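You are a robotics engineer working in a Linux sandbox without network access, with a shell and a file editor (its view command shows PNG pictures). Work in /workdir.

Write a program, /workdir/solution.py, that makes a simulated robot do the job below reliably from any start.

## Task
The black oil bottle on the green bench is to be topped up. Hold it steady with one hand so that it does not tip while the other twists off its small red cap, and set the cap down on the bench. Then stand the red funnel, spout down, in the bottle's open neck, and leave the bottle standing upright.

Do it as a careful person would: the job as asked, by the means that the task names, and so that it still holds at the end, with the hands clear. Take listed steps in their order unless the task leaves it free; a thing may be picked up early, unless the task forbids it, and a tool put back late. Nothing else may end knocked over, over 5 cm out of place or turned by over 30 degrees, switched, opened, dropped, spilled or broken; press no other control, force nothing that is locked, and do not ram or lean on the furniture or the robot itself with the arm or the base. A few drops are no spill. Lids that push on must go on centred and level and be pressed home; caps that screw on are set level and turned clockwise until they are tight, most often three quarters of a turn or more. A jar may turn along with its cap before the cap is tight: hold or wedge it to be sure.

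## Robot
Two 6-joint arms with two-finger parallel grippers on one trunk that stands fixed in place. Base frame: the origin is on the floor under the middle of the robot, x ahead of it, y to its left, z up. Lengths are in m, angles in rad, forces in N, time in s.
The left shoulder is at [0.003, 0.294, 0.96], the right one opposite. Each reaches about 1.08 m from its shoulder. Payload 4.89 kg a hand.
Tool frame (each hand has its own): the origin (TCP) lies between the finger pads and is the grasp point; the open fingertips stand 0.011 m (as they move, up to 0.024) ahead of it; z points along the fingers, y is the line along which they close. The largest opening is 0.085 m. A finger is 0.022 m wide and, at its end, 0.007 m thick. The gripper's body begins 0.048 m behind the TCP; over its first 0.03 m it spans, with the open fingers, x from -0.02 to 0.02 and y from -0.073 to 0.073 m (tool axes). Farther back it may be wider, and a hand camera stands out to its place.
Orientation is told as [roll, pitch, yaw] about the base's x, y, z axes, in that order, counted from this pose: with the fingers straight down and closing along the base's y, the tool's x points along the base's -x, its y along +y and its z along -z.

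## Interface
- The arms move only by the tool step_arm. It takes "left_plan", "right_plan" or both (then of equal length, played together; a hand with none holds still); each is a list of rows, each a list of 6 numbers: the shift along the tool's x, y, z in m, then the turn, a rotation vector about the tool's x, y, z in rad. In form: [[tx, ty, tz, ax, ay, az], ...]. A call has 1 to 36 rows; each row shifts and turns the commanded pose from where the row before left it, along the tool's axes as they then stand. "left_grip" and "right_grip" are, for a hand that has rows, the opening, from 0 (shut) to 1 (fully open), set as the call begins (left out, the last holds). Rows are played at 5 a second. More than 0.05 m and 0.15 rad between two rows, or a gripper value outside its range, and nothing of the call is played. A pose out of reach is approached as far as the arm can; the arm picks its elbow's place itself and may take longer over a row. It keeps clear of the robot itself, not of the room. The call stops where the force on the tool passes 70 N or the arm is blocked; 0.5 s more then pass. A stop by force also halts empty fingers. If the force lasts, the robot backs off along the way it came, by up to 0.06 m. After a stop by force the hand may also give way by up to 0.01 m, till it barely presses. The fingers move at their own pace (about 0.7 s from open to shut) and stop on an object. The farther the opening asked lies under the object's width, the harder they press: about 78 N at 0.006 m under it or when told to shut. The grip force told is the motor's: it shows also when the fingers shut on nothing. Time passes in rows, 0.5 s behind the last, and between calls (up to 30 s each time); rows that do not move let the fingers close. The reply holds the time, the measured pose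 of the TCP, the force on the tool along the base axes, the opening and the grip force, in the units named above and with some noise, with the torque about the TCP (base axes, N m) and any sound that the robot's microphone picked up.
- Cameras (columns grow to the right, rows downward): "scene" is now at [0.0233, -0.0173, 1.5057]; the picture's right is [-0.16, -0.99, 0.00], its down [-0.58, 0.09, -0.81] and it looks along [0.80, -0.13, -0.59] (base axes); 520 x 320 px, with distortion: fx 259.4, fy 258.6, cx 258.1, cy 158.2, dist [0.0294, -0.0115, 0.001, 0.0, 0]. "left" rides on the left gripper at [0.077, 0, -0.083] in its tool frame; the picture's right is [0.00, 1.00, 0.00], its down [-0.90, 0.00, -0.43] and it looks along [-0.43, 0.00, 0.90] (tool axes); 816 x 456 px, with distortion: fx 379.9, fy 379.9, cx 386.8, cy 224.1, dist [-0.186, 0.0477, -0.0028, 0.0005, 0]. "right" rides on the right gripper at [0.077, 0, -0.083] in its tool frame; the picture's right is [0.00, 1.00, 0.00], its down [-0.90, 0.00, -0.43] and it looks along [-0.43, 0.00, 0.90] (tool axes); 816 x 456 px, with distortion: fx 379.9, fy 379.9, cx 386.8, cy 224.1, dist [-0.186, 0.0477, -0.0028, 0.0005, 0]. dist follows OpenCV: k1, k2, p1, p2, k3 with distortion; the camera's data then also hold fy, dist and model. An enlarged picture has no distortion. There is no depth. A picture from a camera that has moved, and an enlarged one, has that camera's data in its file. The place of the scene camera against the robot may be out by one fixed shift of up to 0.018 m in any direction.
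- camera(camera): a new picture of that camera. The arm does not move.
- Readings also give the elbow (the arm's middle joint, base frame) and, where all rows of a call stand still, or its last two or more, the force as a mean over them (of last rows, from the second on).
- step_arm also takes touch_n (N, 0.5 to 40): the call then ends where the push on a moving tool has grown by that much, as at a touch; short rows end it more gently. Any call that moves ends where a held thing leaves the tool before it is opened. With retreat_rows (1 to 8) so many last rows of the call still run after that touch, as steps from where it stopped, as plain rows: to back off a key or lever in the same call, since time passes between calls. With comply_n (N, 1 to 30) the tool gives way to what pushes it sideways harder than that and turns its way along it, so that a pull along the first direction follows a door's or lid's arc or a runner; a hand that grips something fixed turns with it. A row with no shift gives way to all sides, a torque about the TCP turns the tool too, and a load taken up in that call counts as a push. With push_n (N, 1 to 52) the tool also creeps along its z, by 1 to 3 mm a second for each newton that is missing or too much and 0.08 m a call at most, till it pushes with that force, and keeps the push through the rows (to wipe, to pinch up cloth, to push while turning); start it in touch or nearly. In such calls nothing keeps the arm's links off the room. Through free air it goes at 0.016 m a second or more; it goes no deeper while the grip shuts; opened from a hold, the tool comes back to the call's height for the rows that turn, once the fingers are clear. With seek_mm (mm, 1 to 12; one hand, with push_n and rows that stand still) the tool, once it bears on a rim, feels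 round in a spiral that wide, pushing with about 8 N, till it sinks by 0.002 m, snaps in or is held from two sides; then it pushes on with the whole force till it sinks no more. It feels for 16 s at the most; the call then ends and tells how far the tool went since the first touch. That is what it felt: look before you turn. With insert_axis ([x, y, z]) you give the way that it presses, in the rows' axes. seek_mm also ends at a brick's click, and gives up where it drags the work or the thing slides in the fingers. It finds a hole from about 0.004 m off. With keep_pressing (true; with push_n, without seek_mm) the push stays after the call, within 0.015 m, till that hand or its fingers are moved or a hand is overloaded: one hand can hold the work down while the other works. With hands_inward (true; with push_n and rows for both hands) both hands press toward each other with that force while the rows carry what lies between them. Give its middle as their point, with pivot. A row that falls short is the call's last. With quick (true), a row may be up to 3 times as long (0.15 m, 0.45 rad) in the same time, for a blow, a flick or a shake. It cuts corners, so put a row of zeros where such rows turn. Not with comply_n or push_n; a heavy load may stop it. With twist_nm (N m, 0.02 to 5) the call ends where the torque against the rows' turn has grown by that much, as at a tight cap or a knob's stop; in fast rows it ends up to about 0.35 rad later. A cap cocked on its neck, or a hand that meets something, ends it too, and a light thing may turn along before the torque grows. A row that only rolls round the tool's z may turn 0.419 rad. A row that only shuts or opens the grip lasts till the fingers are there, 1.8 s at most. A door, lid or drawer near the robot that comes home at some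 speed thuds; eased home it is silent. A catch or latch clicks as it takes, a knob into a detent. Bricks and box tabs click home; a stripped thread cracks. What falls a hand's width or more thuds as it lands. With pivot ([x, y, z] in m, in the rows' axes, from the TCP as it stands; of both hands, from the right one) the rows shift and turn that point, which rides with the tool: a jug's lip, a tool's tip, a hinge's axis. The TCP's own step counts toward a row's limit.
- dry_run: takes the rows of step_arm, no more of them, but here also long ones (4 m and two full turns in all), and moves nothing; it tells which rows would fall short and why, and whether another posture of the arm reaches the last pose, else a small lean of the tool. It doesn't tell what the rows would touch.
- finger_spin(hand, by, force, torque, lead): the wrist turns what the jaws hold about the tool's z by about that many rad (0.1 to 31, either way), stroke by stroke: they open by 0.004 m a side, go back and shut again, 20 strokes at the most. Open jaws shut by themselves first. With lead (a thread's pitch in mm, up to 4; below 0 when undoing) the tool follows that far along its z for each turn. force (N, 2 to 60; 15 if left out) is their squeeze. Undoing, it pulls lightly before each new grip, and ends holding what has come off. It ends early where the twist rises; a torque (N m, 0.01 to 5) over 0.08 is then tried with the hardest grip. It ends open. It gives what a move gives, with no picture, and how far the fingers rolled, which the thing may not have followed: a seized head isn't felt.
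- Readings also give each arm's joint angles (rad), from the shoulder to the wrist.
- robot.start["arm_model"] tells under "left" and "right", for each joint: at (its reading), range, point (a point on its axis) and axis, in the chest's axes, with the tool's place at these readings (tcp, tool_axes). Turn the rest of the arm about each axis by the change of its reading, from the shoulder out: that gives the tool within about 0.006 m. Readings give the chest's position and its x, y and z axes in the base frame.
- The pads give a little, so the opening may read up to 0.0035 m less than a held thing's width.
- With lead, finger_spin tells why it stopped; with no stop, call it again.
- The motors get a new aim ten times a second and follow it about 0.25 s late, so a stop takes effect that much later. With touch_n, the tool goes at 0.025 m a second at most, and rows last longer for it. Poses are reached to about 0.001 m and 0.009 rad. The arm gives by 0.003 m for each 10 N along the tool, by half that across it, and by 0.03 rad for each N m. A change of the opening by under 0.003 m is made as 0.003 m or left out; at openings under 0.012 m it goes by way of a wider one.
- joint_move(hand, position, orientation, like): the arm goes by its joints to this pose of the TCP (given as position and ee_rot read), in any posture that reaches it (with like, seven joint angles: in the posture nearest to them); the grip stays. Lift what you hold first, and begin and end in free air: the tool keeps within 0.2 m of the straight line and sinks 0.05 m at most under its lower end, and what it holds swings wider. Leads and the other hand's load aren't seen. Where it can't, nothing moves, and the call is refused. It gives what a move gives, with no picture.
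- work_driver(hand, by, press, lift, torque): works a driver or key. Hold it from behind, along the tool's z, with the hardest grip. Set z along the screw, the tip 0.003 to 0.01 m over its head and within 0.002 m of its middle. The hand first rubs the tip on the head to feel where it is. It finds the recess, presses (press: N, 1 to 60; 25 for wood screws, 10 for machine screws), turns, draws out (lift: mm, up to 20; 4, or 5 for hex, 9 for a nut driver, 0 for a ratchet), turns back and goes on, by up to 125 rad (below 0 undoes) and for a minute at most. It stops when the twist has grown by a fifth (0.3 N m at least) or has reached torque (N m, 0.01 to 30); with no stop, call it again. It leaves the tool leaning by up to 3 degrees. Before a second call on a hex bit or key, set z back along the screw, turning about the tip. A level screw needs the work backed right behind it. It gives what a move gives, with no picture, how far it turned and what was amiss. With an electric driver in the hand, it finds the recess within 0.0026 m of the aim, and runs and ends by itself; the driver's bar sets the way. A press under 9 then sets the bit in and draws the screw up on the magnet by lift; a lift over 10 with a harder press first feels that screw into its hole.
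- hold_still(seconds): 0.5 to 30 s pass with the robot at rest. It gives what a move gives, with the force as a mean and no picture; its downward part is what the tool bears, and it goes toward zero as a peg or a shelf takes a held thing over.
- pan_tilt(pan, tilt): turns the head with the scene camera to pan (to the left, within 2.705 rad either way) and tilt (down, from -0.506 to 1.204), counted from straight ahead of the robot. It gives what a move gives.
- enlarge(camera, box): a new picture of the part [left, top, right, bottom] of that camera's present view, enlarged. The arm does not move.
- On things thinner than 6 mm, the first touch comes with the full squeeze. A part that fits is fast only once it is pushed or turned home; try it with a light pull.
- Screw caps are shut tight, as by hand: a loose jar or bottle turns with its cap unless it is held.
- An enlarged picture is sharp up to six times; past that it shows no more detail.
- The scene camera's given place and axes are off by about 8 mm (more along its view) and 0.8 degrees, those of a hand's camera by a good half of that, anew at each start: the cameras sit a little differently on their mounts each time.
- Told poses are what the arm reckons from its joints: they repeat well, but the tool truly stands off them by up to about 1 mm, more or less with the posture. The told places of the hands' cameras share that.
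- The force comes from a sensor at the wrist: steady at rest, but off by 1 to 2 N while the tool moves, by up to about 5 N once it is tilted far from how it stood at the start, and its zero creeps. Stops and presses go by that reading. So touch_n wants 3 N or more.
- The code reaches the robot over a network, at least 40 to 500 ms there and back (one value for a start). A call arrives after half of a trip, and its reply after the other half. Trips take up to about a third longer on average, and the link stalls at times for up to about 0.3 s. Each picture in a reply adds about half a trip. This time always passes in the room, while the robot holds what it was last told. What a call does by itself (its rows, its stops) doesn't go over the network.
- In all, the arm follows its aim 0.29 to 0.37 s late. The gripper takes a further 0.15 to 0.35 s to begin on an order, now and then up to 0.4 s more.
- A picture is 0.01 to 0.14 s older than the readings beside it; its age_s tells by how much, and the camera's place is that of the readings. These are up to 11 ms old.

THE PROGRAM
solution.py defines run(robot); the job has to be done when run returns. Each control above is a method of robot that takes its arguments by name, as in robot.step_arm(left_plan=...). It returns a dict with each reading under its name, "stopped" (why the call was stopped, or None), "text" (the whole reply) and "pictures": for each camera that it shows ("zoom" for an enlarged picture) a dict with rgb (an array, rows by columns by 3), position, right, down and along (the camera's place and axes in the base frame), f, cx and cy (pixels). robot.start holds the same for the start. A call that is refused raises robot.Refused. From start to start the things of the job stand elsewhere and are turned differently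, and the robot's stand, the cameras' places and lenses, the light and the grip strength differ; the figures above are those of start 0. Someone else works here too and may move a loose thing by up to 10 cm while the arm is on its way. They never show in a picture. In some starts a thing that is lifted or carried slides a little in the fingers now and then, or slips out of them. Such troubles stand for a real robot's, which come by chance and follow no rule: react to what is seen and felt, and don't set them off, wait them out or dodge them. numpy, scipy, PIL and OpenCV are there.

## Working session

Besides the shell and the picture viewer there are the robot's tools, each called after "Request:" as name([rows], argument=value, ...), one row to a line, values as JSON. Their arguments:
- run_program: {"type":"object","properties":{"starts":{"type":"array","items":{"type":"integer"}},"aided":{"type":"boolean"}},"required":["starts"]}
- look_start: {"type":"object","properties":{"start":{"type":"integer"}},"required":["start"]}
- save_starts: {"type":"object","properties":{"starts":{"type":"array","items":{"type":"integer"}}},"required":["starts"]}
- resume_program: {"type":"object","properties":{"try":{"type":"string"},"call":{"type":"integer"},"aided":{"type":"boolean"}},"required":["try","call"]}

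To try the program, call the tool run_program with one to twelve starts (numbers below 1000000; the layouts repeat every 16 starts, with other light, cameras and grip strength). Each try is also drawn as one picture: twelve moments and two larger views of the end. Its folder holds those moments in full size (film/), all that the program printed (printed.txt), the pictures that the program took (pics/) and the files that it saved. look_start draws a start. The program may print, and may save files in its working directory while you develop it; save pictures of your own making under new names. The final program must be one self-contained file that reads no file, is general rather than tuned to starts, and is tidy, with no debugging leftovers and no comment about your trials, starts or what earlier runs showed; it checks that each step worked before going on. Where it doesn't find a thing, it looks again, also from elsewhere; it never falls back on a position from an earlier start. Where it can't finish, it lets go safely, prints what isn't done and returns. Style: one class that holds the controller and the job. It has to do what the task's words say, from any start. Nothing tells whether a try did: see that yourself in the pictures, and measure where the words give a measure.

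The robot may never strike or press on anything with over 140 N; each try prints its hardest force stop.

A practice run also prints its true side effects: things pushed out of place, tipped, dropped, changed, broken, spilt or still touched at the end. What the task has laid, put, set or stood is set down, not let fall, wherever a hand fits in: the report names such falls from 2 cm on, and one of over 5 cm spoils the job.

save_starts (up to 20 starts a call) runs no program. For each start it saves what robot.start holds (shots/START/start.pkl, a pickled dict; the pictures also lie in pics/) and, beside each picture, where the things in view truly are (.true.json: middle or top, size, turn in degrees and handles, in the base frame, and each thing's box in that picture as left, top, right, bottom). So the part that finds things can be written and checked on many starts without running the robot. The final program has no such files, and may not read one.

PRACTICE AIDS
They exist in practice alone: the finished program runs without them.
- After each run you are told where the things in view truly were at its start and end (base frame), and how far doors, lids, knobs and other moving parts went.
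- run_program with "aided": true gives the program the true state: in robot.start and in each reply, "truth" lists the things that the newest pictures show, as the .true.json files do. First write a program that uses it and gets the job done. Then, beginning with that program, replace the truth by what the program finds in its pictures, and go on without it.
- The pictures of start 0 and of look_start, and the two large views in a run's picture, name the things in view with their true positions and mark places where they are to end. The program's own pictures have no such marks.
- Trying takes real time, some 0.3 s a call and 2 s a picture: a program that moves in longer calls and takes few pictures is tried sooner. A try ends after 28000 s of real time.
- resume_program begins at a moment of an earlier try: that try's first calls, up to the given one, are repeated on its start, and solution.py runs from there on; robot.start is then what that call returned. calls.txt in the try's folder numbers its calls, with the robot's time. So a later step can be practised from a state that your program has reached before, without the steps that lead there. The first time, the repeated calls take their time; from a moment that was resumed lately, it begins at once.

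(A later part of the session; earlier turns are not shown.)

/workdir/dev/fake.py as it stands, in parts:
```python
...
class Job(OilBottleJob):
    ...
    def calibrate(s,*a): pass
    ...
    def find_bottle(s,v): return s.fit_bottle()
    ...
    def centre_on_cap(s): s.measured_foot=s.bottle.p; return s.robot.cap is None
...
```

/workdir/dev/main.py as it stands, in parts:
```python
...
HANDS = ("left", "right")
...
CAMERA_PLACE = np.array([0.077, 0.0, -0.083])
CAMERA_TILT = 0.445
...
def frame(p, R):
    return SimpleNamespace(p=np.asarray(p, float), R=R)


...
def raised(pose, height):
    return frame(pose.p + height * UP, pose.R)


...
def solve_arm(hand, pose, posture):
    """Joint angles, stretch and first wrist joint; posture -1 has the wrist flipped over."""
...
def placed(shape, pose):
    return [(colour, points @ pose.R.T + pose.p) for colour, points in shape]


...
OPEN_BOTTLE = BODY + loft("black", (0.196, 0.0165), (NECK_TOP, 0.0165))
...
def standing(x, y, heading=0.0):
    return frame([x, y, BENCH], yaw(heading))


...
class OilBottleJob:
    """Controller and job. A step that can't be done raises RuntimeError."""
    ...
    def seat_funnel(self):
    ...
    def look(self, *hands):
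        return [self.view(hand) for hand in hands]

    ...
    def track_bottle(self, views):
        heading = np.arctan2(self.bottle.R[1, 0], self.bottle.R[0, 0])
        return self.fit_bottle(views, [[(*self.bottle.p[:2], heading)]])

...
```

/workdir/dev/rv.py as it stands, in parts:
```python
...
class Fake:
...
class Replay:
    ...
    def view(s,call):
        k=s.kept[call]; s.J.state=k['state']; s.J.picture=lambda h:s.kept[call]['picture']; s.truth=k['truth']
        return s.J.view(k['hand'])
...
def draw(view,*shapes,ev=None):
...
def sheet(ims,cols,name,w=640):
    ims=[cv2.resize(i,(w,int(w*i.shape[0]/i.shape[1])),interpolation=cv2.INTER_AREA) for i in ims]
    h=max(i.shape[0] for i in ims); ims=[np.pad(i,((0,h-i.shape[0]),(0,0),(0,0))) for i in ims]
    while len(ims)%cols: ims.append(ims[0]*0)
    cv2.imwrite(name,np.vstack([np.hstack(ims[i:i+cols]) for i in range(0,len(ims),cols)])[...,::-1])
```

```bash
cd /workdir && python3 - <<'EOF'
import ast,re,collections
src=open('dev/main.py').read(); t=ast.parse(src)
names=collections.Counter(re.findall(r'[A-Za-z_]\w*',src))
defs=[n.name for n in ast.walk(t) if isinstance(n,(ast.FunctionDef,ast.ClassDef))]+[n.id for n in ast.walk(t) if isinstance(n,ast.Name) and isinstance(n.ctx,ast.Store)]
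print('used once:',[d for d in set(defs) if names[d]<2])
for f in ast.walk(t):
    if isinstance(f,ast.FunctionDef):
        st={n.id for n in ast.walk(f) if isinstance(n,ast.Name) and isinstance(n.ctx,ast.Store)}|{a.arg for a in f.args.args}
        ld={n.id for n in ast.walk(f) if isinstance(n,ast.Name) and isinstance(n.ctx,ast.Load)}
        u=st-ld-{'_','self'}
        if u: print(f.name,u)
print(len(src.splitlines()), max(map(len,src.splitlines())))
EOF
diff dev/main_v5.py dev/main.py
```

```text
used once: ['__init__']
1140 100
51c51
< SPOUT_GRIP, SPOUT_WIDTH = 0.089, 0.018
---
> SPOUT_GRIP, SPOUT_WIDTH, WALL_WIDTH = 0.089, 0.018, 0.004
104a105,109
> def beside(insertion):
>     """Where the funnel waits to be looked at: above the bench, to the right of the neck."""
>     return frame(insertion.p + [0.0, -0.08, 0.04], insertion.R)
> 
> 
441,443c446,450
<             grip = self.plan_funnel_grip()
<             goal = self.plan_insertion(self.bottle, inverse(grip.pose))
<             if goal is None:
---
>             grip = self.plan_spout_grip()
>             goal = grip and self.plan_insertion(self.bottle, inverse(grip.pose))
>             if not grip:
>                 self.swing_funnel()
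>             elif not goal:
445c452
<             else:
---
>             elif self.take_funnel(grip):
447,450c454,455
<                 if self.close_in(grip, self.track_funnel, self.funnel) and self.grasp(grip, FUNNEL):
<                     self.funnel = None
<                     if not (self.turn_over(goal) and self.insert_funnel(goal, backdrop)):
<                         self.put_down("right")
---
>                 if not (self.turn_over(goal) and self.insert_funnel(goal, backdrop)):
>                     self.put_down("right")
456a462,477
>     def take_funnel(self, grip):
>         if self.close_in(grip, self.track_funnel, self.funnel) and self.grasp(grip, FUNNEL):
>             self.funnel = None
>         return self.funnel is None
> 
>     def swing_funnel(self):
>         """Pinch the rim of a lying funnel and lay it crosswise in front of the right arm."""
>         rim = frame([0.055, 0.0, 0.005], rotation([0.0, -0.63, 0.0]) @ yaw(-np.pi / 2))
>         if self.funnel.R[2, 2] > 0.5 or not self.can_grip("right", compose(self.funnel, rim),
>                                                           self.obstacles(without=FUNNEL)):
>             raise RuntimeError("the funnel is out of reach")
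>         if self.take_funnel(SimpleNamespace(hand="right", pose=rim, width=WALL_WIDTH)):
>             self.load["right"].rest = compose(lying(0.75, -0.35, 1.4), rim)
>             self.move("right", raised(self.pose("right"), 0.04), step=0.01)
>             self.put_down("right")
> 
469c490
<         load, stop = self.load["right"], drawn_back(raised(goal, 0.04), 0.08)
---
>         load, stop = self.load["right"], beside(goal)
527c548
<         return 0.006 < self.gap(hand) and self.state[hand + "_grasp_force"] > 5
---
>         return 0.002 < self.gap(hand) and self.state[hand + "_grasp_force"] > 5
530c551
<         """Shut the hand on the cap or the funnel's spout, and note what it then carries."""
---
>         """Shut the hand on the cap or the funnel, and note what it then carries."""
545c566
<             if load.shape is FUNNEL:
---
>             if (self.pose(hand).R @ spot.R.T)[2, 2] < 0.8:
554a576,577
>         elif landed:
>             self.funnel = compose(self.pose(hand), load.pose)
587c610
<         target = self.bottle.p + 0.3 * UP - 0.03 * insertion.R[:, 2]
---
>         target = self.bottle.p + [0.0, -0.03, 0.3]
591c614,615
<             if self.reaches("left", pose) and self.travel("left", pose):
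---
>             path = self.reaches("left", pose) and self.find_way("left", pose)
>             if path and self.follow("left", path):
669c693
<         for dip, heading in itertools.product((np.pi / 2, 1.2, 0.9), (0.0, -0.8, 0.8, -1.5, 1.5)):
---
>         for dip, heading in itertools.product((np.pi / 2, 1.2, 0.9), np.arange(16) * np.pi / 8):
681c705,706
<     def plan_funnel_grip(self):
---
>     def plan_spout_grip(self):
>         """The most comfortable grip on the spout, or None if the hand can't get at it."""
693,696c718,719
<         if not options:
<             raise RuntimeError("the funnel's spout is out of reach")
<         grip = min(options, key=lambda option: option[0])[1]
<         return SimpleNamespace(hand="right", pose=grip, width=SPOUT_WIDTH)
---
>         _, grip = min(options, key=lambda option: option[0], default=(None, None))
>         return grip and SimpleNamespace(hand="right", pose=grip, width=SPOUT_WIDTH)
719c742
<                     pose, raised(pose, 0.04), drawn_back(raised(pose, 0.04), 0.08))):
---
>                     pose, raised(pose, 0.04), beside(pose), drawn_back(pose, 0.11))):
729,737c752,759
<         spots = [frame(rest.p + [x, y, 0.0], rest.R)
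<                  for x, y in itertools.product(np.arange(-15, 16) * 0.02, repeat=2)]
<         if hand == "left":
<             spots = [spot for spot in spots if spot.p[1] > self.bottle.p[1] + 0.1
<                      or self.pose("right").p[2] > BENCH + 0.3]
<         spots.sort(key=lambda spot: distance(spot.p, rest.p) - 3 * min(self.room_at(spot.p), 0.11))
<         for spot in spots:
<             stops = spot, raised(spot, TURNING_HEIGHT - spot.p[2])
<             if self.room_at(spot.p) > 0.06 and all(
---
>         places = [rest.p + [x, y, 0.0]
>                   for x, y in itertools.product(np.arange(-15, 16) * 0.02, repeat=2)]
>         if hand == "left" and self.pose("right").p[2] < BENCH + 0.3:
>             places = [place for place in places if place[1] > self.bottle.p[1] + 0.1]
>         places.sort(key=lambda place: distance(place, rest.p) - 3 * min(self.room_at(place), 0.11))
>         for place, turn in itertools.product(places, (0.0, -0.3, 0.3)):
>             spot = frame(place, yaw(turn) @ rest.R)
>             if self.room_at(place) > 0.06 and all(
739c761
<                     for stop in stops):
---
>                     for stop in (spot, raised(spot, TURNING_HEIGHT - place[2]))):
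830c852,858
<         """Go to a pose by the first of several ways that keeps clear of everything known."""
---
>         path = self.find_way(hand, goal, step)
>         if not path:
>             raise RuntimeError(f"the {hand} hand has no clear way")
>         return self.follow(hand, path)
> 
>     def find_way(self, hand, goal, step=0.045):
>         """The first of several ways to a pose that keeps clear of everything known, or None."""
846,847c874,875
<                 return self.follow(hand, path)
<         raise RuntimeError(f"the {hand} hand has no clear way")
---
>                 return path
>         return None
976,978c1004
<             for hand in reversed(HANDS):
<                 if distance(self.lookout(hand, offset).p, self.pose(hand).p) > 0.02:
<                     self.travel(hand, self.lookout(hand, offset))
---
>             self.go_to_lookouts(offset)
980a1007
>                 self.go_to_lookouts()
983a1011,1015
>     def go_to_lookouts(self, offset=(0.0, 0.0, 0.0)):
>         for hand in reversed(HANDS):
>             if distance(self.lookout(hand, offset).p, self.pose(hand).p) > 0.02:
>                 self.travel(hand, self.lookout(hand, offset))
> 
1054c1086
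<         for near in sorted(fits, key=lambda pose: pose.contrast)[-2:]:
---
>         for near in list(fits):
```

```bash
cd /workdir && grep -h "left the tool" runs/*/log.txt | sed 's/.*step_arm \(left\|right\).*gap \([0-9.e-]*\) \([0-9.]*\) F.*/\1 \2 \3/' | sort | uniq -c; grep -h "left the tool" runs/02[89]_*/printed.txt runs/030_*/printed.txt | head -5; grep -h "track_insertion" runs/03[3-8]*/log.txt runs/04*/log.txt | sed 's/.*-> \(True\|False\) tip \[ *\([-0-9.]*\).*/\1 \2/' | awk '{printf "%s %d\n",$1,$2/4}' | sort | uniq -c | awk '{print $1,$2,$3*4}' | tr '\n' ';'
```

```text
      1 left 0.0 24.9
      1 left 0.0 36.3
      1 left 0.0 41.5
      1 left 0.0 50.5
      1 left 0.0 51.1
      1 right 0.0 42.6
      1 right 0.0 43.6
      1 right 0.0 45.9
      1 right 0.0 46.6
      1 right 0.0 46.9
      1 right 0.0 47.6
      1 right 0.0 48.9
      1 right 0.0 50.6
      2 right 0.0 52.0
      1 right 0.0 55.5
      1 right 0.0 63.3
1 True -4;1 True 0;1 True 4;3 True 40;1 True 16;8 True 28;95 True 32;74 True 36;
```

```bash
cd /workdir && cp dev/main.py solution.py && cmp dev/main.py dev/main_v6.py && md5sum solution.py
```

```text
a8ed4251232c0c91ee4962e4e3202c4b  solution.py
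```

Request:
run_program(starts=[157,158,159,160,161,162,164,165,166,167,168,169])

```text
start 157: the program ran to its end; ended at 208 s after 117 calls; force stops 0; side effects: none; picture: runs/044_start157/film.png
truly, at the start (base frame, m): way oil bottle middle [0.829, 0.052, 0.961], turned -113.0 degrees; funnel middle [0.9, -0.222, 0.912], turned -97.0 degrees
truly, at the end (base frame, m): way oil bottle middle [0.779, 0.093, 0.961], turned -113.0 degrees; funnel middle [0.77, 0.096, 1.077], turned 164.0 degrees
truly, parts that move: tapping fixture toggle clamp turns from 0 (shut) to 85 (open) degrees: 85 at the start, 85 to 85 on the way, 85 at the end; tapping fixture clamp arm turns from 0 (shut) to 85 (open) degrees: 85 at the start, 85 to 85 on the way, 85 at the end; marker power switch turns from 0 (shut) to 90 (open) degrees: 0 at the start, 0 to 0 on the way, 0 at the end; marker head slides from 0 (shut) to 95 (open) mm: 0 at the start, 0 to 0 on the way, 0 at the end
Done: the cap is on the bench and the funnel stands in the upright bottle.

start 158: the program ran to its end; ended at 187 s after 110 calls; force stops 0; side effects: none; picture: runs/044_start158/film.png
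truly, at the start (base frame, m): way oil bottle middle [0.785, 0.316, 0.961], turned 83.0 degrees; funnel middle [0.822, -0.121, 0.912], turned -12.0 degrees; lid middle [0.785, 0.316, 1.065], turned 83.0 degrees
truly, at the end (base frame, m): way oil bottle middle [0.818, 0.256, 0.961], turned 68.0 degrees; funnel middle [0.818, 0.267, 1.079], turned 84.0 degrees
Done: the cap is on the bench and the funnel stands in the upright bottle.

start 159: the program ran to its end; ended at 151 s after 87 calls; force stops 0; side effects: none; picture: runs/044_start159/film.png
truly, at the start (base frame, m): way oil bottle middle [0.769, 0.306, 0.961], turned -123.0 degrees; funnel middle [0.839, -0.296, 0.912], turned -76.0 degrees
truly, at the end (base frame, m): way oil bottle middle [0.769, 0.305, 0.961], turned -123.0 degrees; funnel middle [0.76, 0.311, 1.078], turned 148.0 degrees
truly, parts that move: tapping fixture clamp arm turns from 0 (shut) to 85 (open) degrees: 85 at the start, 85 to 85 on the way, 85 at the end
Done: the cap is on the bench and the funnel stands in the upright bottle.

start 160: the program ran to its end; ended at 159 s after 94 calls; force stops 0; side effects: none; picture: runs/044_start160/film.png
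truly, at the start (base frame, m): way oil bottle middle [0.859, 0.113, 0.961], turned -140.0 degrees; funnel middle [0.856, -0.252, 0.912], turned 109.0 degrees
truly, at the end (base frame, m): way oil bottle middle [0.797, 0.129, 0.961], turned -140.0 degrees; funnel middle [0.805, 0.125, 1.078], turned -32.0 degrees
Done: the cap is on the bench and the funnel stands in the upright bottle.

start 161: the program ran to its end; ended at 158 s after 88 calls; force stops 0; side effects: none; picture: runs/044_start161/film.png
truly, at the start (base frame, m): way oil bottle middle [0.769, 0.174, 0.961], turned -153.0 degrees; funnel middle [0.84, -0.201, 0.912], turned -94.0 degrees; lid middle [0.769, 0.174, 1.065], turned -153.0 degrees
truly, at the end (base frame, m): way oil bottle middle [0.77, 0.172, 0.961], turned -155.0 degrees; funnel middle [0.76, 0.17, 1.078], turned -170.0 degrees
Done: the cap is on the bench and the funnel stands in the upright bottle.

start 162: the program ran to its end; ended at 169 s after 111 calls; force stops 0; side effects: none; picture: runs/044_start162/film.png
truly, at the start (base frame, m): way oil bottle middle [0.835, 0.134, 0.961], turned 179.0 degrees; funnel middle [0.769, -0.233, 0.912], turned 58.0 degrees
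truly, at the end (base frame, m): way oil bottle middle [0.794, 0.133, 0.961], turned -170.0 degrees; funnel middle [0.804, 0.134, 1.077], turned 11.0 degrees
Done: the cap is on the bench and the funnel stands in the upright bottle.

start 164: the program ran to its end; ended at 187 s after 110 calls; force stops 0; side effects: none; picture: runs/044_start164/film.png
truly, at the start (base frame, m): way oil bottle middle [0.808, 0.342, 0.961], turned -85.0 degrees; funnel middle [0.739, -0.12, 0.912], turned -122.0 degrees; lid middle [0.808, 0.342, 1.065], turned -85.0 degrees
truly, at the end (base frame, m): way oil bottle middle [0.74, 0.322, 0.961], turned -111.0 degrees; funnel middle [0.73, 0.321, 1.078], turned -172.0 degrees
Done: the cap is on the bench and the funnel stands in the upright bottle.

start 165: the program ran to its end; ended at 196 s after 119 calls; force stops 0; side effects: none; picture: runs/044_start165/film.png
truly, at the start (base frame, m): way oil bottle middle [0.857, 0.298, 0.961], turned 128.0 degrees; funnel middle [0.792, -0.041, 0.912], turned 98.0 degrees
truly, at the end (base frame, m): way oil bottle middle [0.8, 0.254, 0.961], turned -171.0 degrees; funnel middle [0.809, 0.254, 1.076], turned 1.0 degrees
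truly, parts that move: tapping fixture toggle clamp turns from 0 (shut) to 85 (open) degrees: 85 at the start, 85 to 85 on the way, 85 at the end; tapping fixture clamp arm turns from 0 (shut) to 85 (open) degrees: 85 at the start, 85 to 85 on the way, 85 at the end; tapping slide slides from 0 (shut) to 63 (open) mm: 0 at the start, 0 to 0 on the way, 0 at the end
Done: the cap is on the bench and the funnel stands in the upright bottle.

start 166: the program ran to its end; ended at 141 s after 88 calls; force stops 0; side effects: none; picture: runs/044_start166/film.png
truly, at the start (base frame, m): way oil bottle middle [0.771, 0.233, 0.961], turned 15.0 degrees; funnel middle [0.831, -0.177, 0.912], turned -128.0 degrees
truly, at the end (base frame, m): way oil bottle middle [0.77, 0.234, 0.961], turned 16.0 degrees; funnel middle [0.762, 0.228, 1.077], turned -146.0 degrees
Done: the cap is on the bench and the funnel stands in the upright bottle.

start 167: the program ran to its end; ended at 276 s after 150 calls; force stops 0; side effects: none; picture: runs/044_start167/film.png
truly, at the start (base frame, m): way oil bottle middle [0.879, 0.368, 0.961], turned 21.0 degrees; funnel middle [0.824, -0.22, 0.912], turned 157.0 degrees
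truly, at the end (base frame, m): way oil bottle middle [0.779, 0.287, 0.961], turned 21.0 degrees; funnel middle [0.94, -0.23, 0.921], turned 122.0 degrees
Not done: stand the funnel in the neck (the funnel does not stand in the neck).

start 168: the program ran to its end; ended at 149 s after 93 calls; force stops 0; side effects: none; picture: runs/044_start168/film.png
truly, at the start (base frame, m): way oil bottle middle [0.823, 0.001, 0.961], turned 66.0 degrees; funnel middle [0.883, -0.296, 0.912], turned -167.0 degrees
truly, at the end (base frame, m): way oil bottle middle [0.813, 0.181, 0.961], turned 63.0 degrees; funnel middle [0.805, 0.185, 1.077], turned 152.0 degrees
Done: the cap is on the bench and the funnel stands in the upright bottle.

start 169: the program ran to its end; ended at 768 s after 585 calls; force stops 0; side effects: none; picture: runs/044_start169/film.png
truly, at the start (base frame, m): way oil bottle middle [0.843, 0.122, 0.961], turned 42.0 degrees; funnel middle [0.899, -0.243, 0.912], turned 127.0 degrees
truly, at the end (base frame, m): way oil bottle middle [0.824, 0.203, 0.961], turned 64.0 degrees; funnel middle [0.9, -0.138, 0.912], turned 125.0 degrees
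Not done: stand the funnel in the neck (the funnel does not stand in the neck).
```

View /workdir/runs/044_start167/film.png

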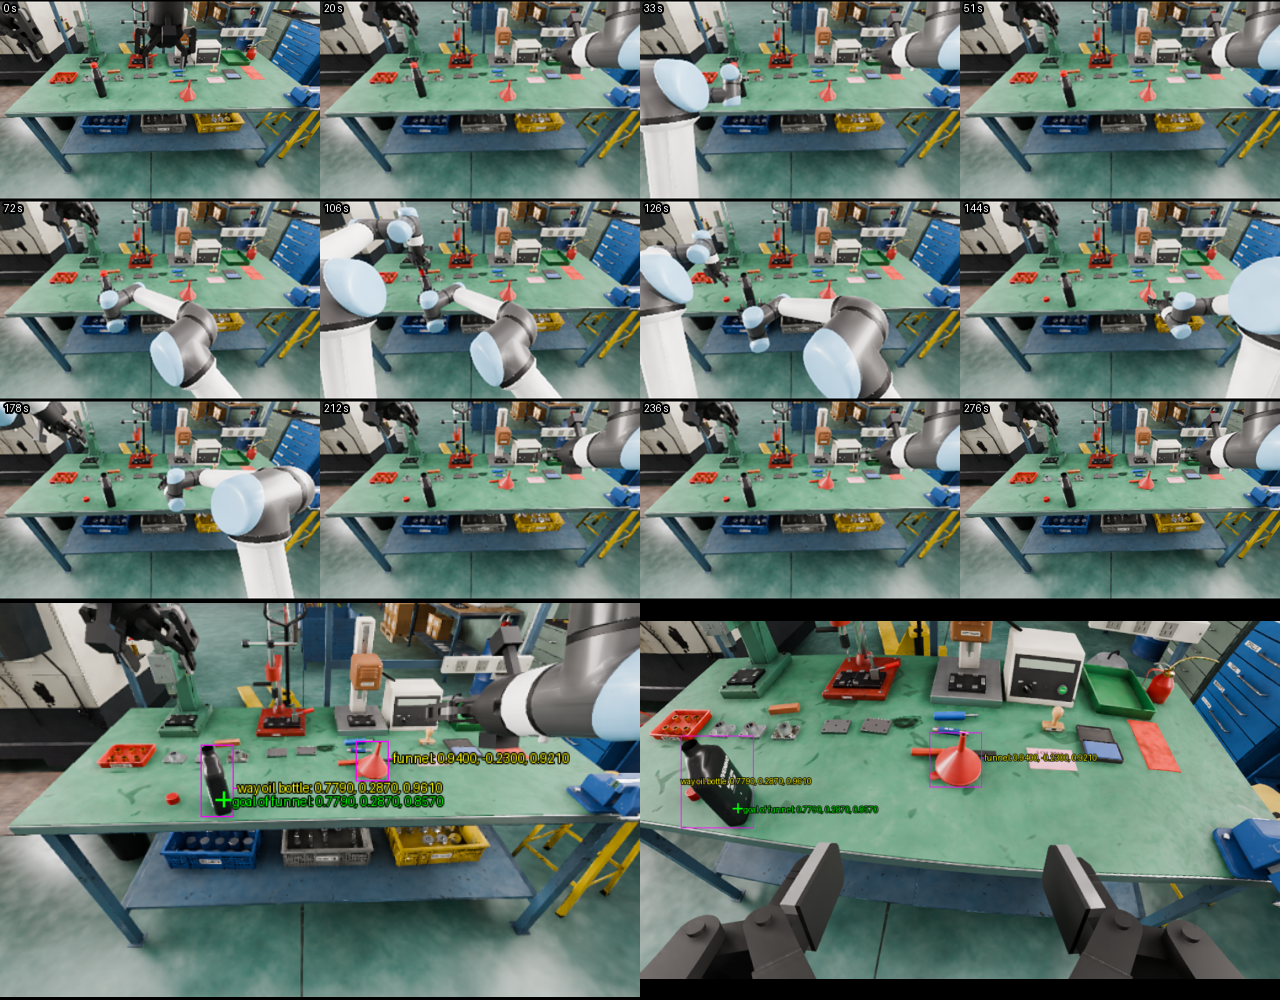

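View /workdir/runs/044_start169/film.png

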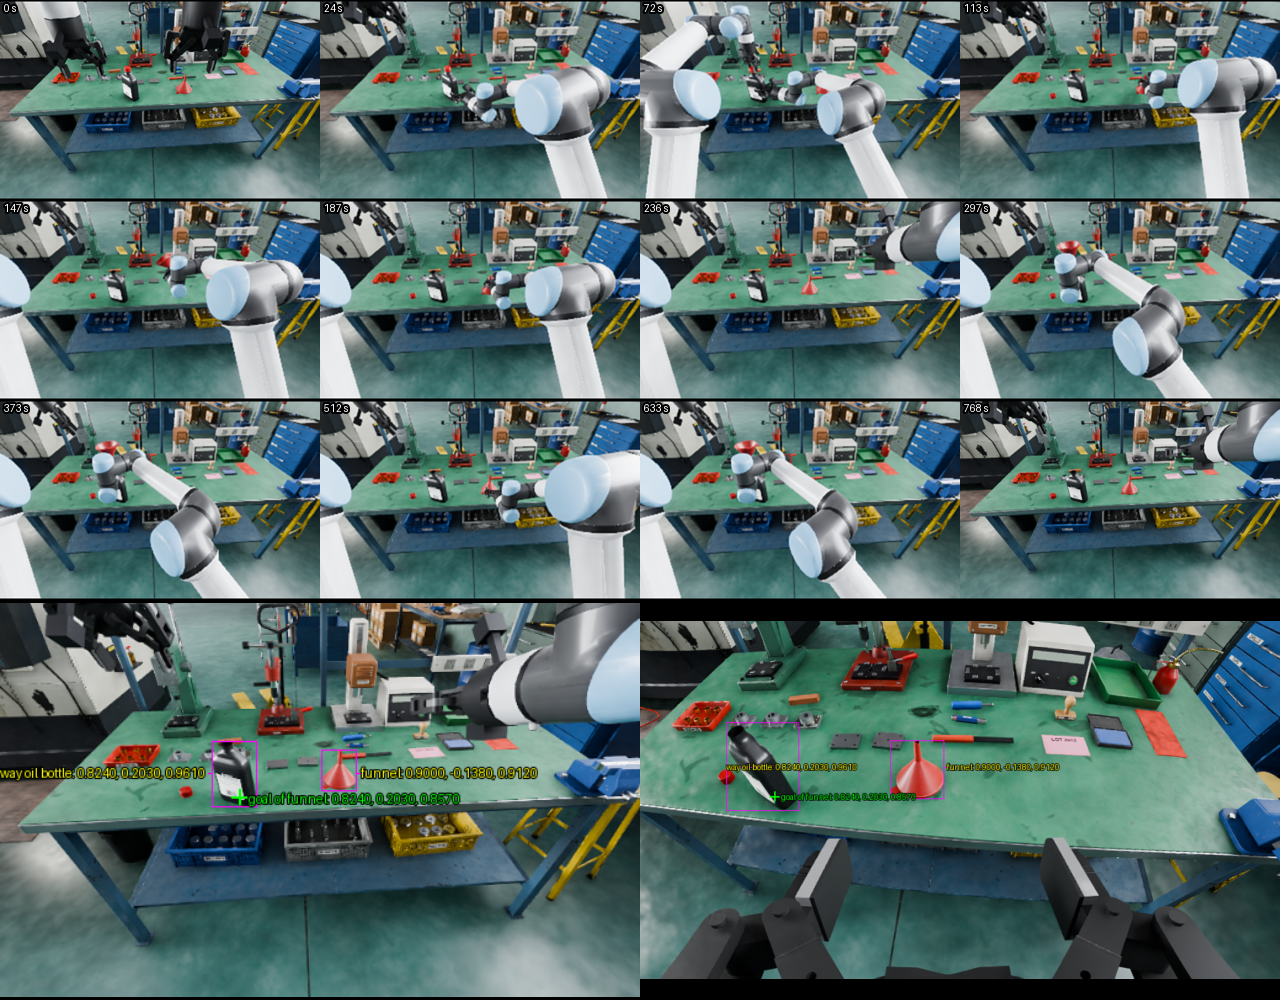

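```bash
cd /workdir; for s in 167 169; do awk '{printf "%s:%s ", $1, substr($4,1,4)}' runs/044_start$s/calls.txt | cut -c1-1900; echo; ls runs/044_start$s/pics | grep png | tr '\n' ' ' | cut -c1-1200; echo; done
```

```text
1:dry_ 2:step 3:dry_ 4:step 5:join 6:dry_ 7:step 8:came 9:came 10:came 11:came 12:dry_ 13:step 14:came 15:came 16:step 17:came 18:came 19:step 20:came 21:came 22:step 23:step 24:step 25:step 26:step 27:step 28:step 29:step 30:step 31:dry_ 32:step 33:came 34:came 35:dry_ 36:step 37:came 38:came 39:step 40:came 41:came 42:step 43:came 44:came 45:step 46:step 47:step 48:dry_ 49:step 50:came 51:step 52:came 53:step 54:fing 55:step 56:dry_ 57:step 58:step 59:step 60:step 61:step 62:step 63:step 64:came 65:dry_ 66:step 67:dry_ 68:step 69:came 70:came 71:dry_ 72:step 73:came 74:step 75:came 76:step 77:came 78:step 79:step 80:step 81:dry_ 82:step 83:came 84:step 85:dry_ 86:step 87:dry_ 88:step 89:came 90:dry_ 91:step 92:dry_ 93:step 94:step 95:step 96:dry_ 97:step 98:dry_ 99:step 100:came 101:came 102:dry_ 103:step 104:came 105:dry_ 106:step 107:came 108:came 109:dry_ 110:step 111:came 112:dry_ 113:step 114:came 115:came 116:dry_ 117:step 118:came 119:dry_ 120:step 121:came 122:came 123:dry_ 124:step 125:came 126:dry_ 127:step 128:came 129:came 130:dry_ 131:step 132:came 133:dry_ 134:step 135:came 136:came 137:dry_ 138:step 139:came 140:dry_ 141:step 142:came 143:came 144:dry_ 145:step 146:came 147:dry_ 148:step 149:came 150:came 

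000_left.png 000_right.png 000_scene.png 010_left.png 011_right.png 012_left.png 013_right.png 017_left.png 018_right.png 021_left.png 022_right.png 024_left.png 025_right.png 041_left.png 042_right.png 046_left.png 047_right.png 049_left.png 050_right.png 053_left.png 054_right.png 061_left.png 064_left.png 079_left.png 086_left.png 087_right.png 091_right.png 093_right.png 095_right.png 102_left.png 109_left.png 122_left.png 123_right.png 126_right.png 130_left.png 131_right.png 134_right.png 138_left.png 139_right.png 142_right.png 146_left.png 147_right.png 150_right.png 154_left.png 155_right.png 158_right.png 162_left.png 163_right.png 166_right.png 169_left.png 170_right.png 174_right.png 177_left.png 178_right.png 

1:dry_ 2:step 3:dry_ 4:step 5:join 6:dry_ 7:step 8:came 9:came 10:came 11:came 12:dry_ 13:step 14:came 15:came 16:step 17:came 18:came 19:step 20:came 21:came 22:step 23:step 24:step 25:step 26:step 27:step 28:step 29:step 30:step 31:dry_ 32:step 33:came 34:step 35:came 36:step 37:fing 38:step 39:dry_ 40:step 41:step 42:step 43:step 44:step 45:step 46:step 47:came 48:dry_ 49:step 50:dry_ 51:step 52:came 53:came 54:dry_ 55:step 56:came 57:step 58:came 59:step 60:came 61:step 62:step 63:step 64:dry_ 65:step 66:came 67:step 68:dry_ 69:step 70:dry_ 71:step 72:came 73:dry_ 74:step 75:came 76:dry_ 77:step 78:came 79:dry_ 80:step 81:came 82:dry_ 83:step 84:came 85:dry_ 86:step 87:came 88:dry_ 89:step 90:came 91:dry_ 92:step 93:came 94:dry_ 95:step 96:dry_ 97:step 98:step 99:step 100:step 101:step 102:dry_ 103:step 104:dry_ 105:step 106:came 107:came 108:dry_ 109:step 110:came 111:step 112:came 113:step 114:came 115:step 116:step 117:step 118:dry_ 119:step 120:came 121:step 122:dry_ 123:step 124:dry_ 125:step 126:came 127:dry_ 128:step 129:came 130:dry_ 131:step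 132:came 133:dry_ 134:step 135:came 136:dry_ 137:step 138:came 139:dry_ 140:step 141:came 142:dry_ 143:step 144:came 145:dry_ 146:step 147:came 148:dry_ 149:step 150:dry_ 151:step 152:step 153:step 154:step 155:step 156:dry_ 157:step 158:dry_ 159:step 160:came 161:came 162:dry_ 163:step 164:came 165:step 166:came 167:step 168:came 169:step 170:step 171:step 172:dry_ 173:step 174:came 175:step 176:dry_ 177:step 178:dry_ 179:step 180:came 181:dry_ 182:step 183:came 184:dry_ 185:step 186:came 187:step 188:step 189:came 190:step 191:dry_ 192:step 193:came 194:step 195:step 196:came 197:step 198:dry_ 199:step 200:came 201:step 202:step 203:came 204:step 205:dry_ 206:step 207:came 208:step 209:step 210:came 211:step 212:dry_ 213:step 214:came 215:dry_ 216:step 217:came 218:dry_ 219:step 220:dry_ 221:step 222:step 223:step 2

000_left.png 000_right.png 000_scene.png 010_left.png 011_right.png 012_left.png 013_right.png 017_left.png 018_right.png 021_left.png 022_right.png 024_left.png 025_right.png 040_left.png 042_left.png 058_left.png 064_left.png 065_right.png 069_right.png 071_right.png 073_right.png 080_left.png 088_left.png 091_left.png 094_left.png 097_left.png 101_left.png 104_left.png 107_left.png 110_left.png 126_left.png 127_right.png 131_right.png 133_right.png 135_right.png 142_left.png 149_left.png 152_left.png 155_left.png 158_left.png 161_left.png 165_left.png 168_left.png 171_left.png 186_left.png 187_right.png 190_right.png 193_right.png 195_right.png 201_left.png 208_left.png 211_left.png 214_left.png 217_left.png 221_left.png 225_left.png 229_left.png 232_left.png 236_left.png 239_left.png 244_left.png 247_left.png 261_left.png 262_right.png 266_right.png 268_right.png 270_right.png 276_left.png 283_left.png 286_left.png 289_left.png 292_left.png 296_left.png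 299_left.png 304_left.png 307_left.png 311_left.png 314_left.png 318_left.png 321_left.png 325_left.png 329_left.png 344_left.png 345_right.png 348_right.png 350_right.png 352_right.png 359_left.png 365_left.png 368_left.png 371
```

```bash
cd /workdir && cat dev/main.py dev/wrap.py > solution.py
```

```text
(no output)
```

Request:
run_program(starts=[167,169], aided=true)

```text
start 167: the program ran to its end; ended at 203 s after 110 calls; force stops 0; side effects: none; picture: runs/045_start167/film.png
truly, at the start (base frame, m): way oil bottle middle [0.879, 0.368, 0.961], turned 21.0 degrees; funnel middle [0.824, -0.22, 0.912], turned 157.0 degrees
truly, at the end (base frame, m): way oil bottle middle [0.78, 0.287, 0.961], turned 18.0 degrees; funnel middle [0.783, 0.278, 1.077], turned -69.0 degrees
Done: the cap is on the bench and the funnel stands in the upright bottle.

start 169: the program ran to its end; ended at 176 s after 101 calls; force stops 0; side effects: none; picture: runs/045_start169/film.png
truly, at the start (base frame, m): way oil bottle middle [0.843, 0.122, 0.961], turned 42.0 degrees; funnel middle [0.899, -0.243, 0.912], turned 127.0 degrees
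truly, at the end (base frame, m): way oil bottle middle [0.822, 0.203, 0.961], turned 66.0 degrees; funnel middle [0.816, 0.195, 1.078], turned -129.0 degrees
Done: the cap is on the bench and the funnel stands in the upright bottle.
```

```bash
cd /workdir && cat runs/044_start169/pics/088_left.json | tr -d ' \n' | cut -c1-600; echo; python3 - <<'EOF'
import sys; sys.path.insert(0,'dev')
from rv import *
d='runs/044_start169/pics/'
sheet([cv2.imread(d+n+'_left.png')[...,::-1] for n in ('080','088','091','094','097','101')],2,'/tmp/s.png',w=700)
EOF
grep -v 'travel -> True\|grip [0-9]' runs/045_start169/log.txt | cut -c1-200 | sed -n '3,5p;/watch_neck/,$p'
```

```text
{"position":[0.7444,0.4258,1.3299],"right":[0.9557,0.2947,-0.0003],"down":[0.1658,-0.5368,0.8272],"along":[0.2435,-0.7905,-0.5619],"f":379.9,"cx":386.8,"cy":224.1,"fy":379.9,"dist":[-0.186,0.0477,-0.0028,0.0005,0],"model":"radial","age_s":0.094}

  5    6.9    . joint_move right  [ 0.483 -0.225  1.476] gap 0.0853 0.1 F [1.5, 1.0, 1.7]  way[0.843,0.122,0.961]t0 lid[0.843,0.122,1.065]t0 fun[0.899,-0.243,0.912]t0
  8   12.6   calibrate -> left [-1.212  7.436  9.346]
  9   12.6   calibrate -> right [ 0.501 -0.997 -9.912]
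 71  130.2   watch_neck [0.814 0.205 1.087] hd 6 dip -6
 74  134.0   watch_neck -> ..
 74  134.0   turn_over [0.814 0.205 1.087] hd 6 dip -6
 74  134.0    plan_put_down -> [ 0.851 -0.147  0.94 ] hd 0 dip 5
 77  142.0   turn_over -> True
 77  142.0   insert_funnel [0.814 0.205 1.087] hd 6 dip -6 ..
 80  145.1     track_bottle -> [0.822 0.203 0.85 ] c=0.63/0.64 err [-0.3  0.2] yaw 4.2
 80  145.1    track_insertion -> True tip [35.028  0.     2.748] [0.818 0.131 1.217] c=0.00/0.00 err radial 0.4 axial -0.6 tilt 176/176
 83  147.9     track_bottle -> [0.822 0.2   0.85 ] c=0.60/0.65 err [-0.3 -3. ] yaw 4.8
 83  147.9    track_insertion -> True tip [34.754  0.     2.452] [0.821 0.218 1.217] c=0.00/0.00 err radial 0.8 axial 0.3 tilt 173/173
 85  152.0     . step_arm right  [0.816 0.202 1.087] gap 0.0181 65.5 F [1.0, 1.7, 1.5]  way[0.822,0.203,0.961]t0 lid[0.863,0.383,0.861]t0 fun[0.818,0.195,1.116]t177
 86  152.0     track_bottle -> [0.822 0.201 0.85 ] c=0.55/0.60 err [-0.1 -2.4] yaw 5.8
 86  152.0    track_insertion -> True tip [34.832  0.     1.315] [0.822 0.208 1.177] c=0.00/0.00 err radial -0.6 axial 0.4 tilt 176/177
 86  152.0    spout_is_in_neck -> True
 94  162.8   insert_funnel -> True
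 95  164.8   survey
101  175.1    find_bottle -> [0.822 0.203 0.85 ] c=0.53/0.53 err [-0.1  0.2] yaw -5.6
101  175.1    find_funnel -> [0.814 0.202 1.141] c=0.77/0.91 err radial -0.2 axial 0.3 tilt 173/179
101  175.1  END way[0.822,0.203,0.961]t0 lid[0.863,0.383,0.861]t0 fun[0.816,0.195,1.078]t179
```

View /tmp/s.png

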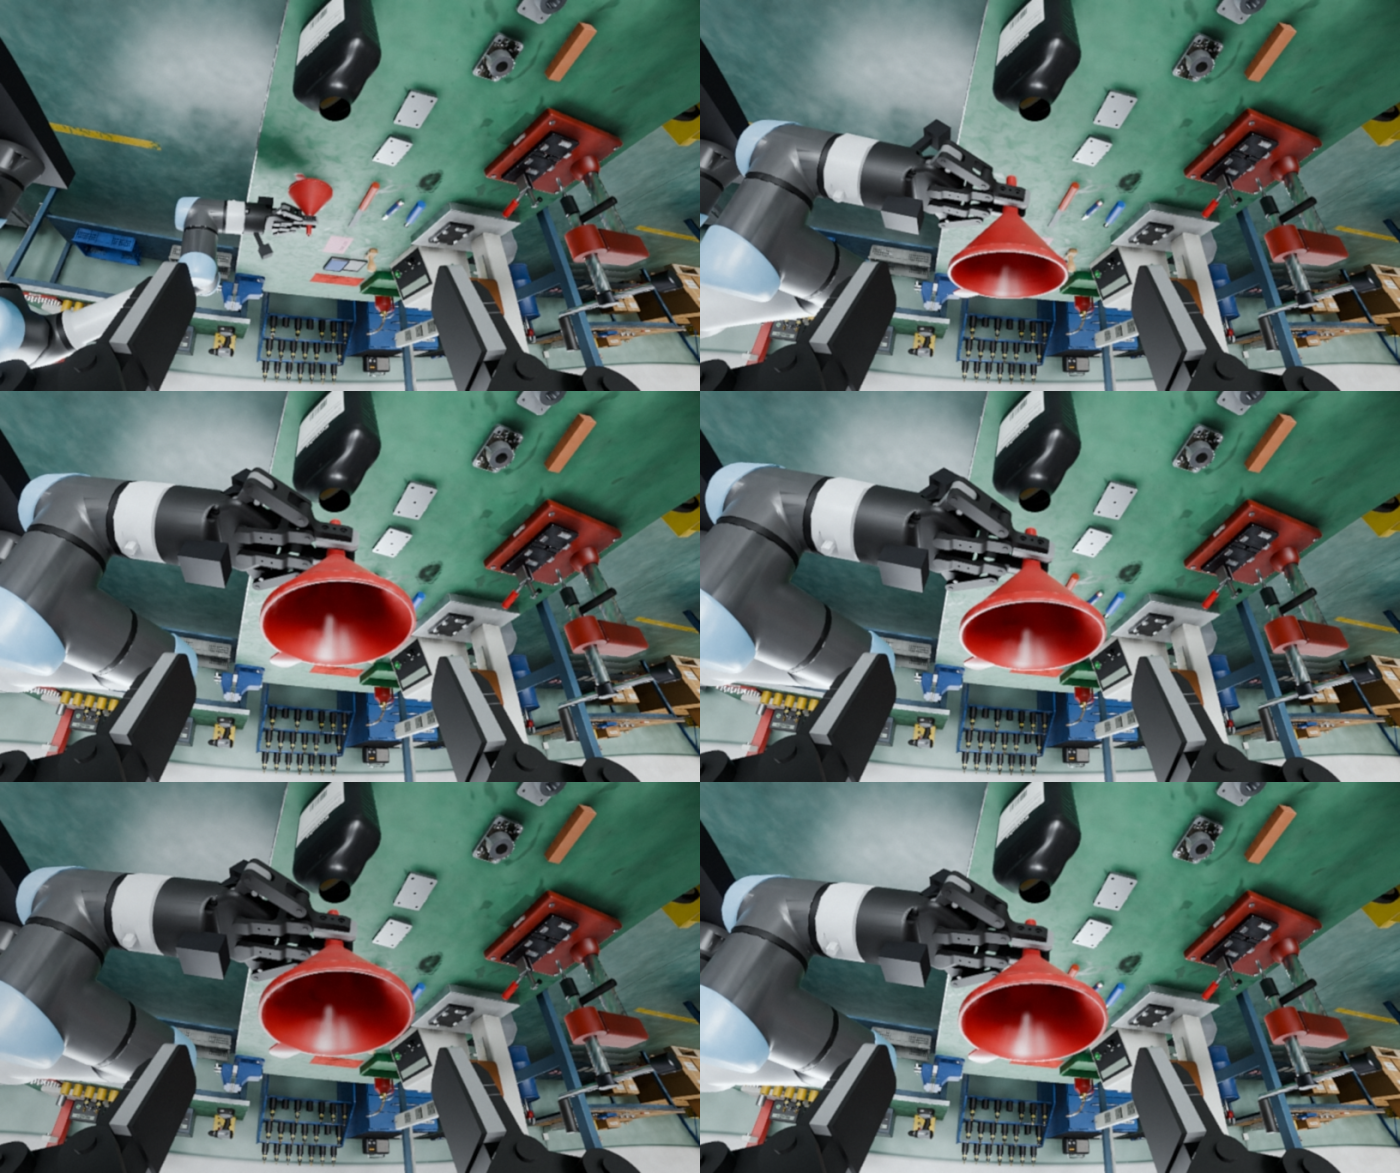

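```bash
cd /workdir && cat >> dev/rv.py <<'EOF'
import json
def load_pic(run,name):
    p=json.load(open(f'runs/{run}/pics/{name}.json')); p['rgb']=cv2.imread(f'runs/{run}/pics/{name}.png')[...,::-1].copy(); return p
def pic_pose(p):
    c,s=np.cos(CAMERA_TILT),np.sin(CAMERA_TILT); A=np.array([[0,1,0],[-c,0,-s],[-s,0,c]])
    R=Rotation.from_matrix(np.array([p['right'],p['down'],p['along']]).T@A).as_matrix(); return frame(np.array(p['position'])-R@CAMERA_PLACE,R)
class Pics(OilBottleJob):
    # a job fed from a run's saved pictures
    def __init__(s,run,cal=('010_left','011_right')):
        super().__init__(Fake()); s.run_=run; s.P={}; s.pic={}; s.G={'left':.0853,'right':.0853}; s.feed(*cal)
        for h in HANDS: s.calibrate(h,[load_pic(run,'000_'+h),s.pic[h]])
    def feed(s,*names):
        for n in names: h=n.split('_')[1]; s.pic[h]=load_pic(s.run_,n); s.P[h]=pic_pose(s.pic[h])
    def picture(s,h): return s.pic[h]
    def pose(s,h): return s.P[h]
    def gap(s,h): return s.G[h]
    def posture(s,h): return 1 if h=='left' else -1
EOF
python3 - <<'EOF'
import sys; sys.path.insert(0,'dev')
from rv import *
J=Pics('044_start169'); print({k:v*1e3 for k,v in J.mount.items()})
J.feed('012_left','013_right'); print(J.find_bottle(J.look(*HANDS)).p)
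J.feed('024_left','025_right'); J.bottle=standing(.824,.203,1.12)
for n in ('040_left','042_left'): J.feed(n); print(J.centre_on_cap(),J.measured_foot)
J.bottle_shape=OPEN_BOTTLE; J.feed('064_left','065_right'); b=J.find_bottle(J.look(*HANDS)); print(b.p,np.arctan2(b.R[1,0],b.R[0,0]))
J=Pics('044_start167'); print({k:v*1e3 for k,v in J.mount.items()})
EOF
```

```text
{'left': array([-1.18 ,  7.047,  9.003]), 'right': array([ 1.075, -1.111, -9.858])}
[0.843 0.121 0.85 ]
True [0.823 0.203 0.85 ]
True [0.823 0.203 0.85 ]
[0.823 0.203 0.85 ] 1.0162030501748376
{'left': array([-5.969, -6.117,  7.898]), 'right': array([-0.904,  0.4  , -3.33 ])}
```

```bash
cd /workdir && cat > dev/x7.py <<'EOF'


def _run(self):
    self.mount.update({k: np.array(v) / 1e3 for k, v in {'left': [-1.18, 7.047, 9.003], 'right': [1.075, -1.111, -9.858]}.items()})
    self.bottle_shape = OPEN_BOTTLE; self.measured_foot = np.array([0.823, 0.203, 0.85])
    plan = self.plan_insertion; count = [0]; rec = []
    def plan_insertion(b, in_hand, former=None, **k):
        g = plan(b, in_hand, former, **k); a = g and solve_arm('right', g, -1)
        rec.append((b, in_hand, former, g)); pickle.dump(rec, open('plans.pkl', 'wb'))
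        print('plan', b.p, 'axis', in_hand.R[:, 2], '->', g and (g.p, g.R[:, 2], g.R[:, 0], np.array(a.joints[4:]), round(solve_arm('right', raised(g, .04), -1).stretch, 4)))
        count[0] += 1
        if count[0] > 10: raise RuntimeError('enough')
        return g
    self.plan_insertion = plan_insertion
    try: self.seat_funnel(); print('seated')
    except RuntimeError as e: print(e)
OilBottleJob.run = _run
EOF
cat dev/main.py dev/x7.py dev/wrap.py > solution.py
```

```text
(no output)
```

Request:
resume_program(try="044_start169", call=51, aided=true)

```text
start 169: the program ran to its end; ended at 160 s after 42 calls; force stops 0; side effects: none; picture: runs/046_start169/film.png
truly, at the start (base frame, m): way oil bottle middle [0.843, 0.122, 0.961], turned 42.0 degrees; funnel middle [0.899, -0.243, 0.912], turned 127.0 degrees
truly, at the end (base frame, m): way oil bottle middle [0.824, 0.203, 0.961], turned 64.0 degrees; funnel middle [0.818, 0.195, 1.077], turned -127.0 degrees
plan [0.824 0.203 0.85 ] axis [ 0.995  0.    -0.1  ] -> (array([0.816, 0.204, 1.087]), array([0.99 , 0.099, 0.1  ]), array([ 0.105, -0.05 , -0.993]), array([ 0.109, -2.158,  3.015]), np.float64(0.8054))
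plan [0.823 0.203 0.85 ] axis [ 0.995 -0.    -0.097] -> (array([0.819, 0.206, 1.088]), array([0.975, 0.198, 0.097]), array([ 0.119, -0.098, -0.988]), array([ 0.145, -2.031,  2.973]), np.float64(0.795))
plan [0.823 0.2   0.85 ] axis [ 0.995 -0.    -0.099] -> (array([0.819, 0.202, 1.088]), array([0.99 , 0.099, 0.099]), array([ 0.104, -0.05 , -0.993]), array([ 0.104, -2.153,  3.016]), np.float64(0.8059))
seated
```

```bash
cd /workdir && grep 'track_\|spout_is' runs/046_start169/log.txt | tail -7 | cut -c1-170; python3 - <<'EOF'
import sys; sys.path.insert(0,'dev')
from rv import *
R=Replay('046_start169'); J=R.J; J.bottle_shape=OPEN_BOTTLE; ims=[]
for c,k in R.kept.items():
    if k['hand']=='left' and 14<c<30:
        v=R.view(c); J.bottle=standing(.823,.203,1.12); b=J.track_bottle([v]); print(c,b and b.p,b and b.contrast,J.pose('right').p)
        if c>16: ims+= [draw(v,placed(OPEN_BOTTLE,b),placed(OPEN_BOTTLE,standing(.824,.203,1.117)))[20:330,330:680],draw(v,placed(OPEN_BOTTLE,b),ev='black')[20:330,330:680]]
sheet(ims[0::2]+ims[1::2],len(ims)//2,'/tmp/s.png',w=460)
EOF
```

```text
 21  129.1     track_bottle -> [0.823 0.203 0.85 ] c=0.63/0.63 err [-0.7 -0.3] yaw 3.9
 21  129.1    track_insertion -> True tip [34.709  0.     0.481] [0.818 0.129 1.217] c=0.00/0.00 err radial -0.3 axial -0.5 tilt 177/177
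 24  131.2     track_bottle -> [0.823 0.2   0.85 ] c=0.61/0.65 err [-0.8 -2.8] yaw 4.6
 24  131.2    track_insertion -> True tip [34.93  -0.     0.959] [0.822 0.217 1.217] c=0.00/0.00 err radial 0.5 axial 0.2 tilt 173/173
 27  135.3     track_bottle -> [0.823 0.2   0.85 ] c=0.52/0.60 err [-0.7 -3.5] yaw 6.1
 27  135.3    track_insertion -> True tip [34.38  -0.    -0.187] [0.822 0.208 1.179] c=0.00/0.00 err radial 0.4 axial 0.3 tilt 177/177
 27  135.3    spout_is_in_neck -> True
15 [0.823 0.202 0.85 ] 0.6255481420234335 [ 0.9  -0.25  0.94]
21 [0.823 0.202 0.85 ] 0.6298734599910475 [0.815 0.124 1.127]
24 [0.824 0.192 0.85 ] 0.5984998592824704 [0.819 0.206 1.127]
27 [0.824 0.191 0.85 ] 0.5161293565104889 [0.819 0.202 1.089]
```

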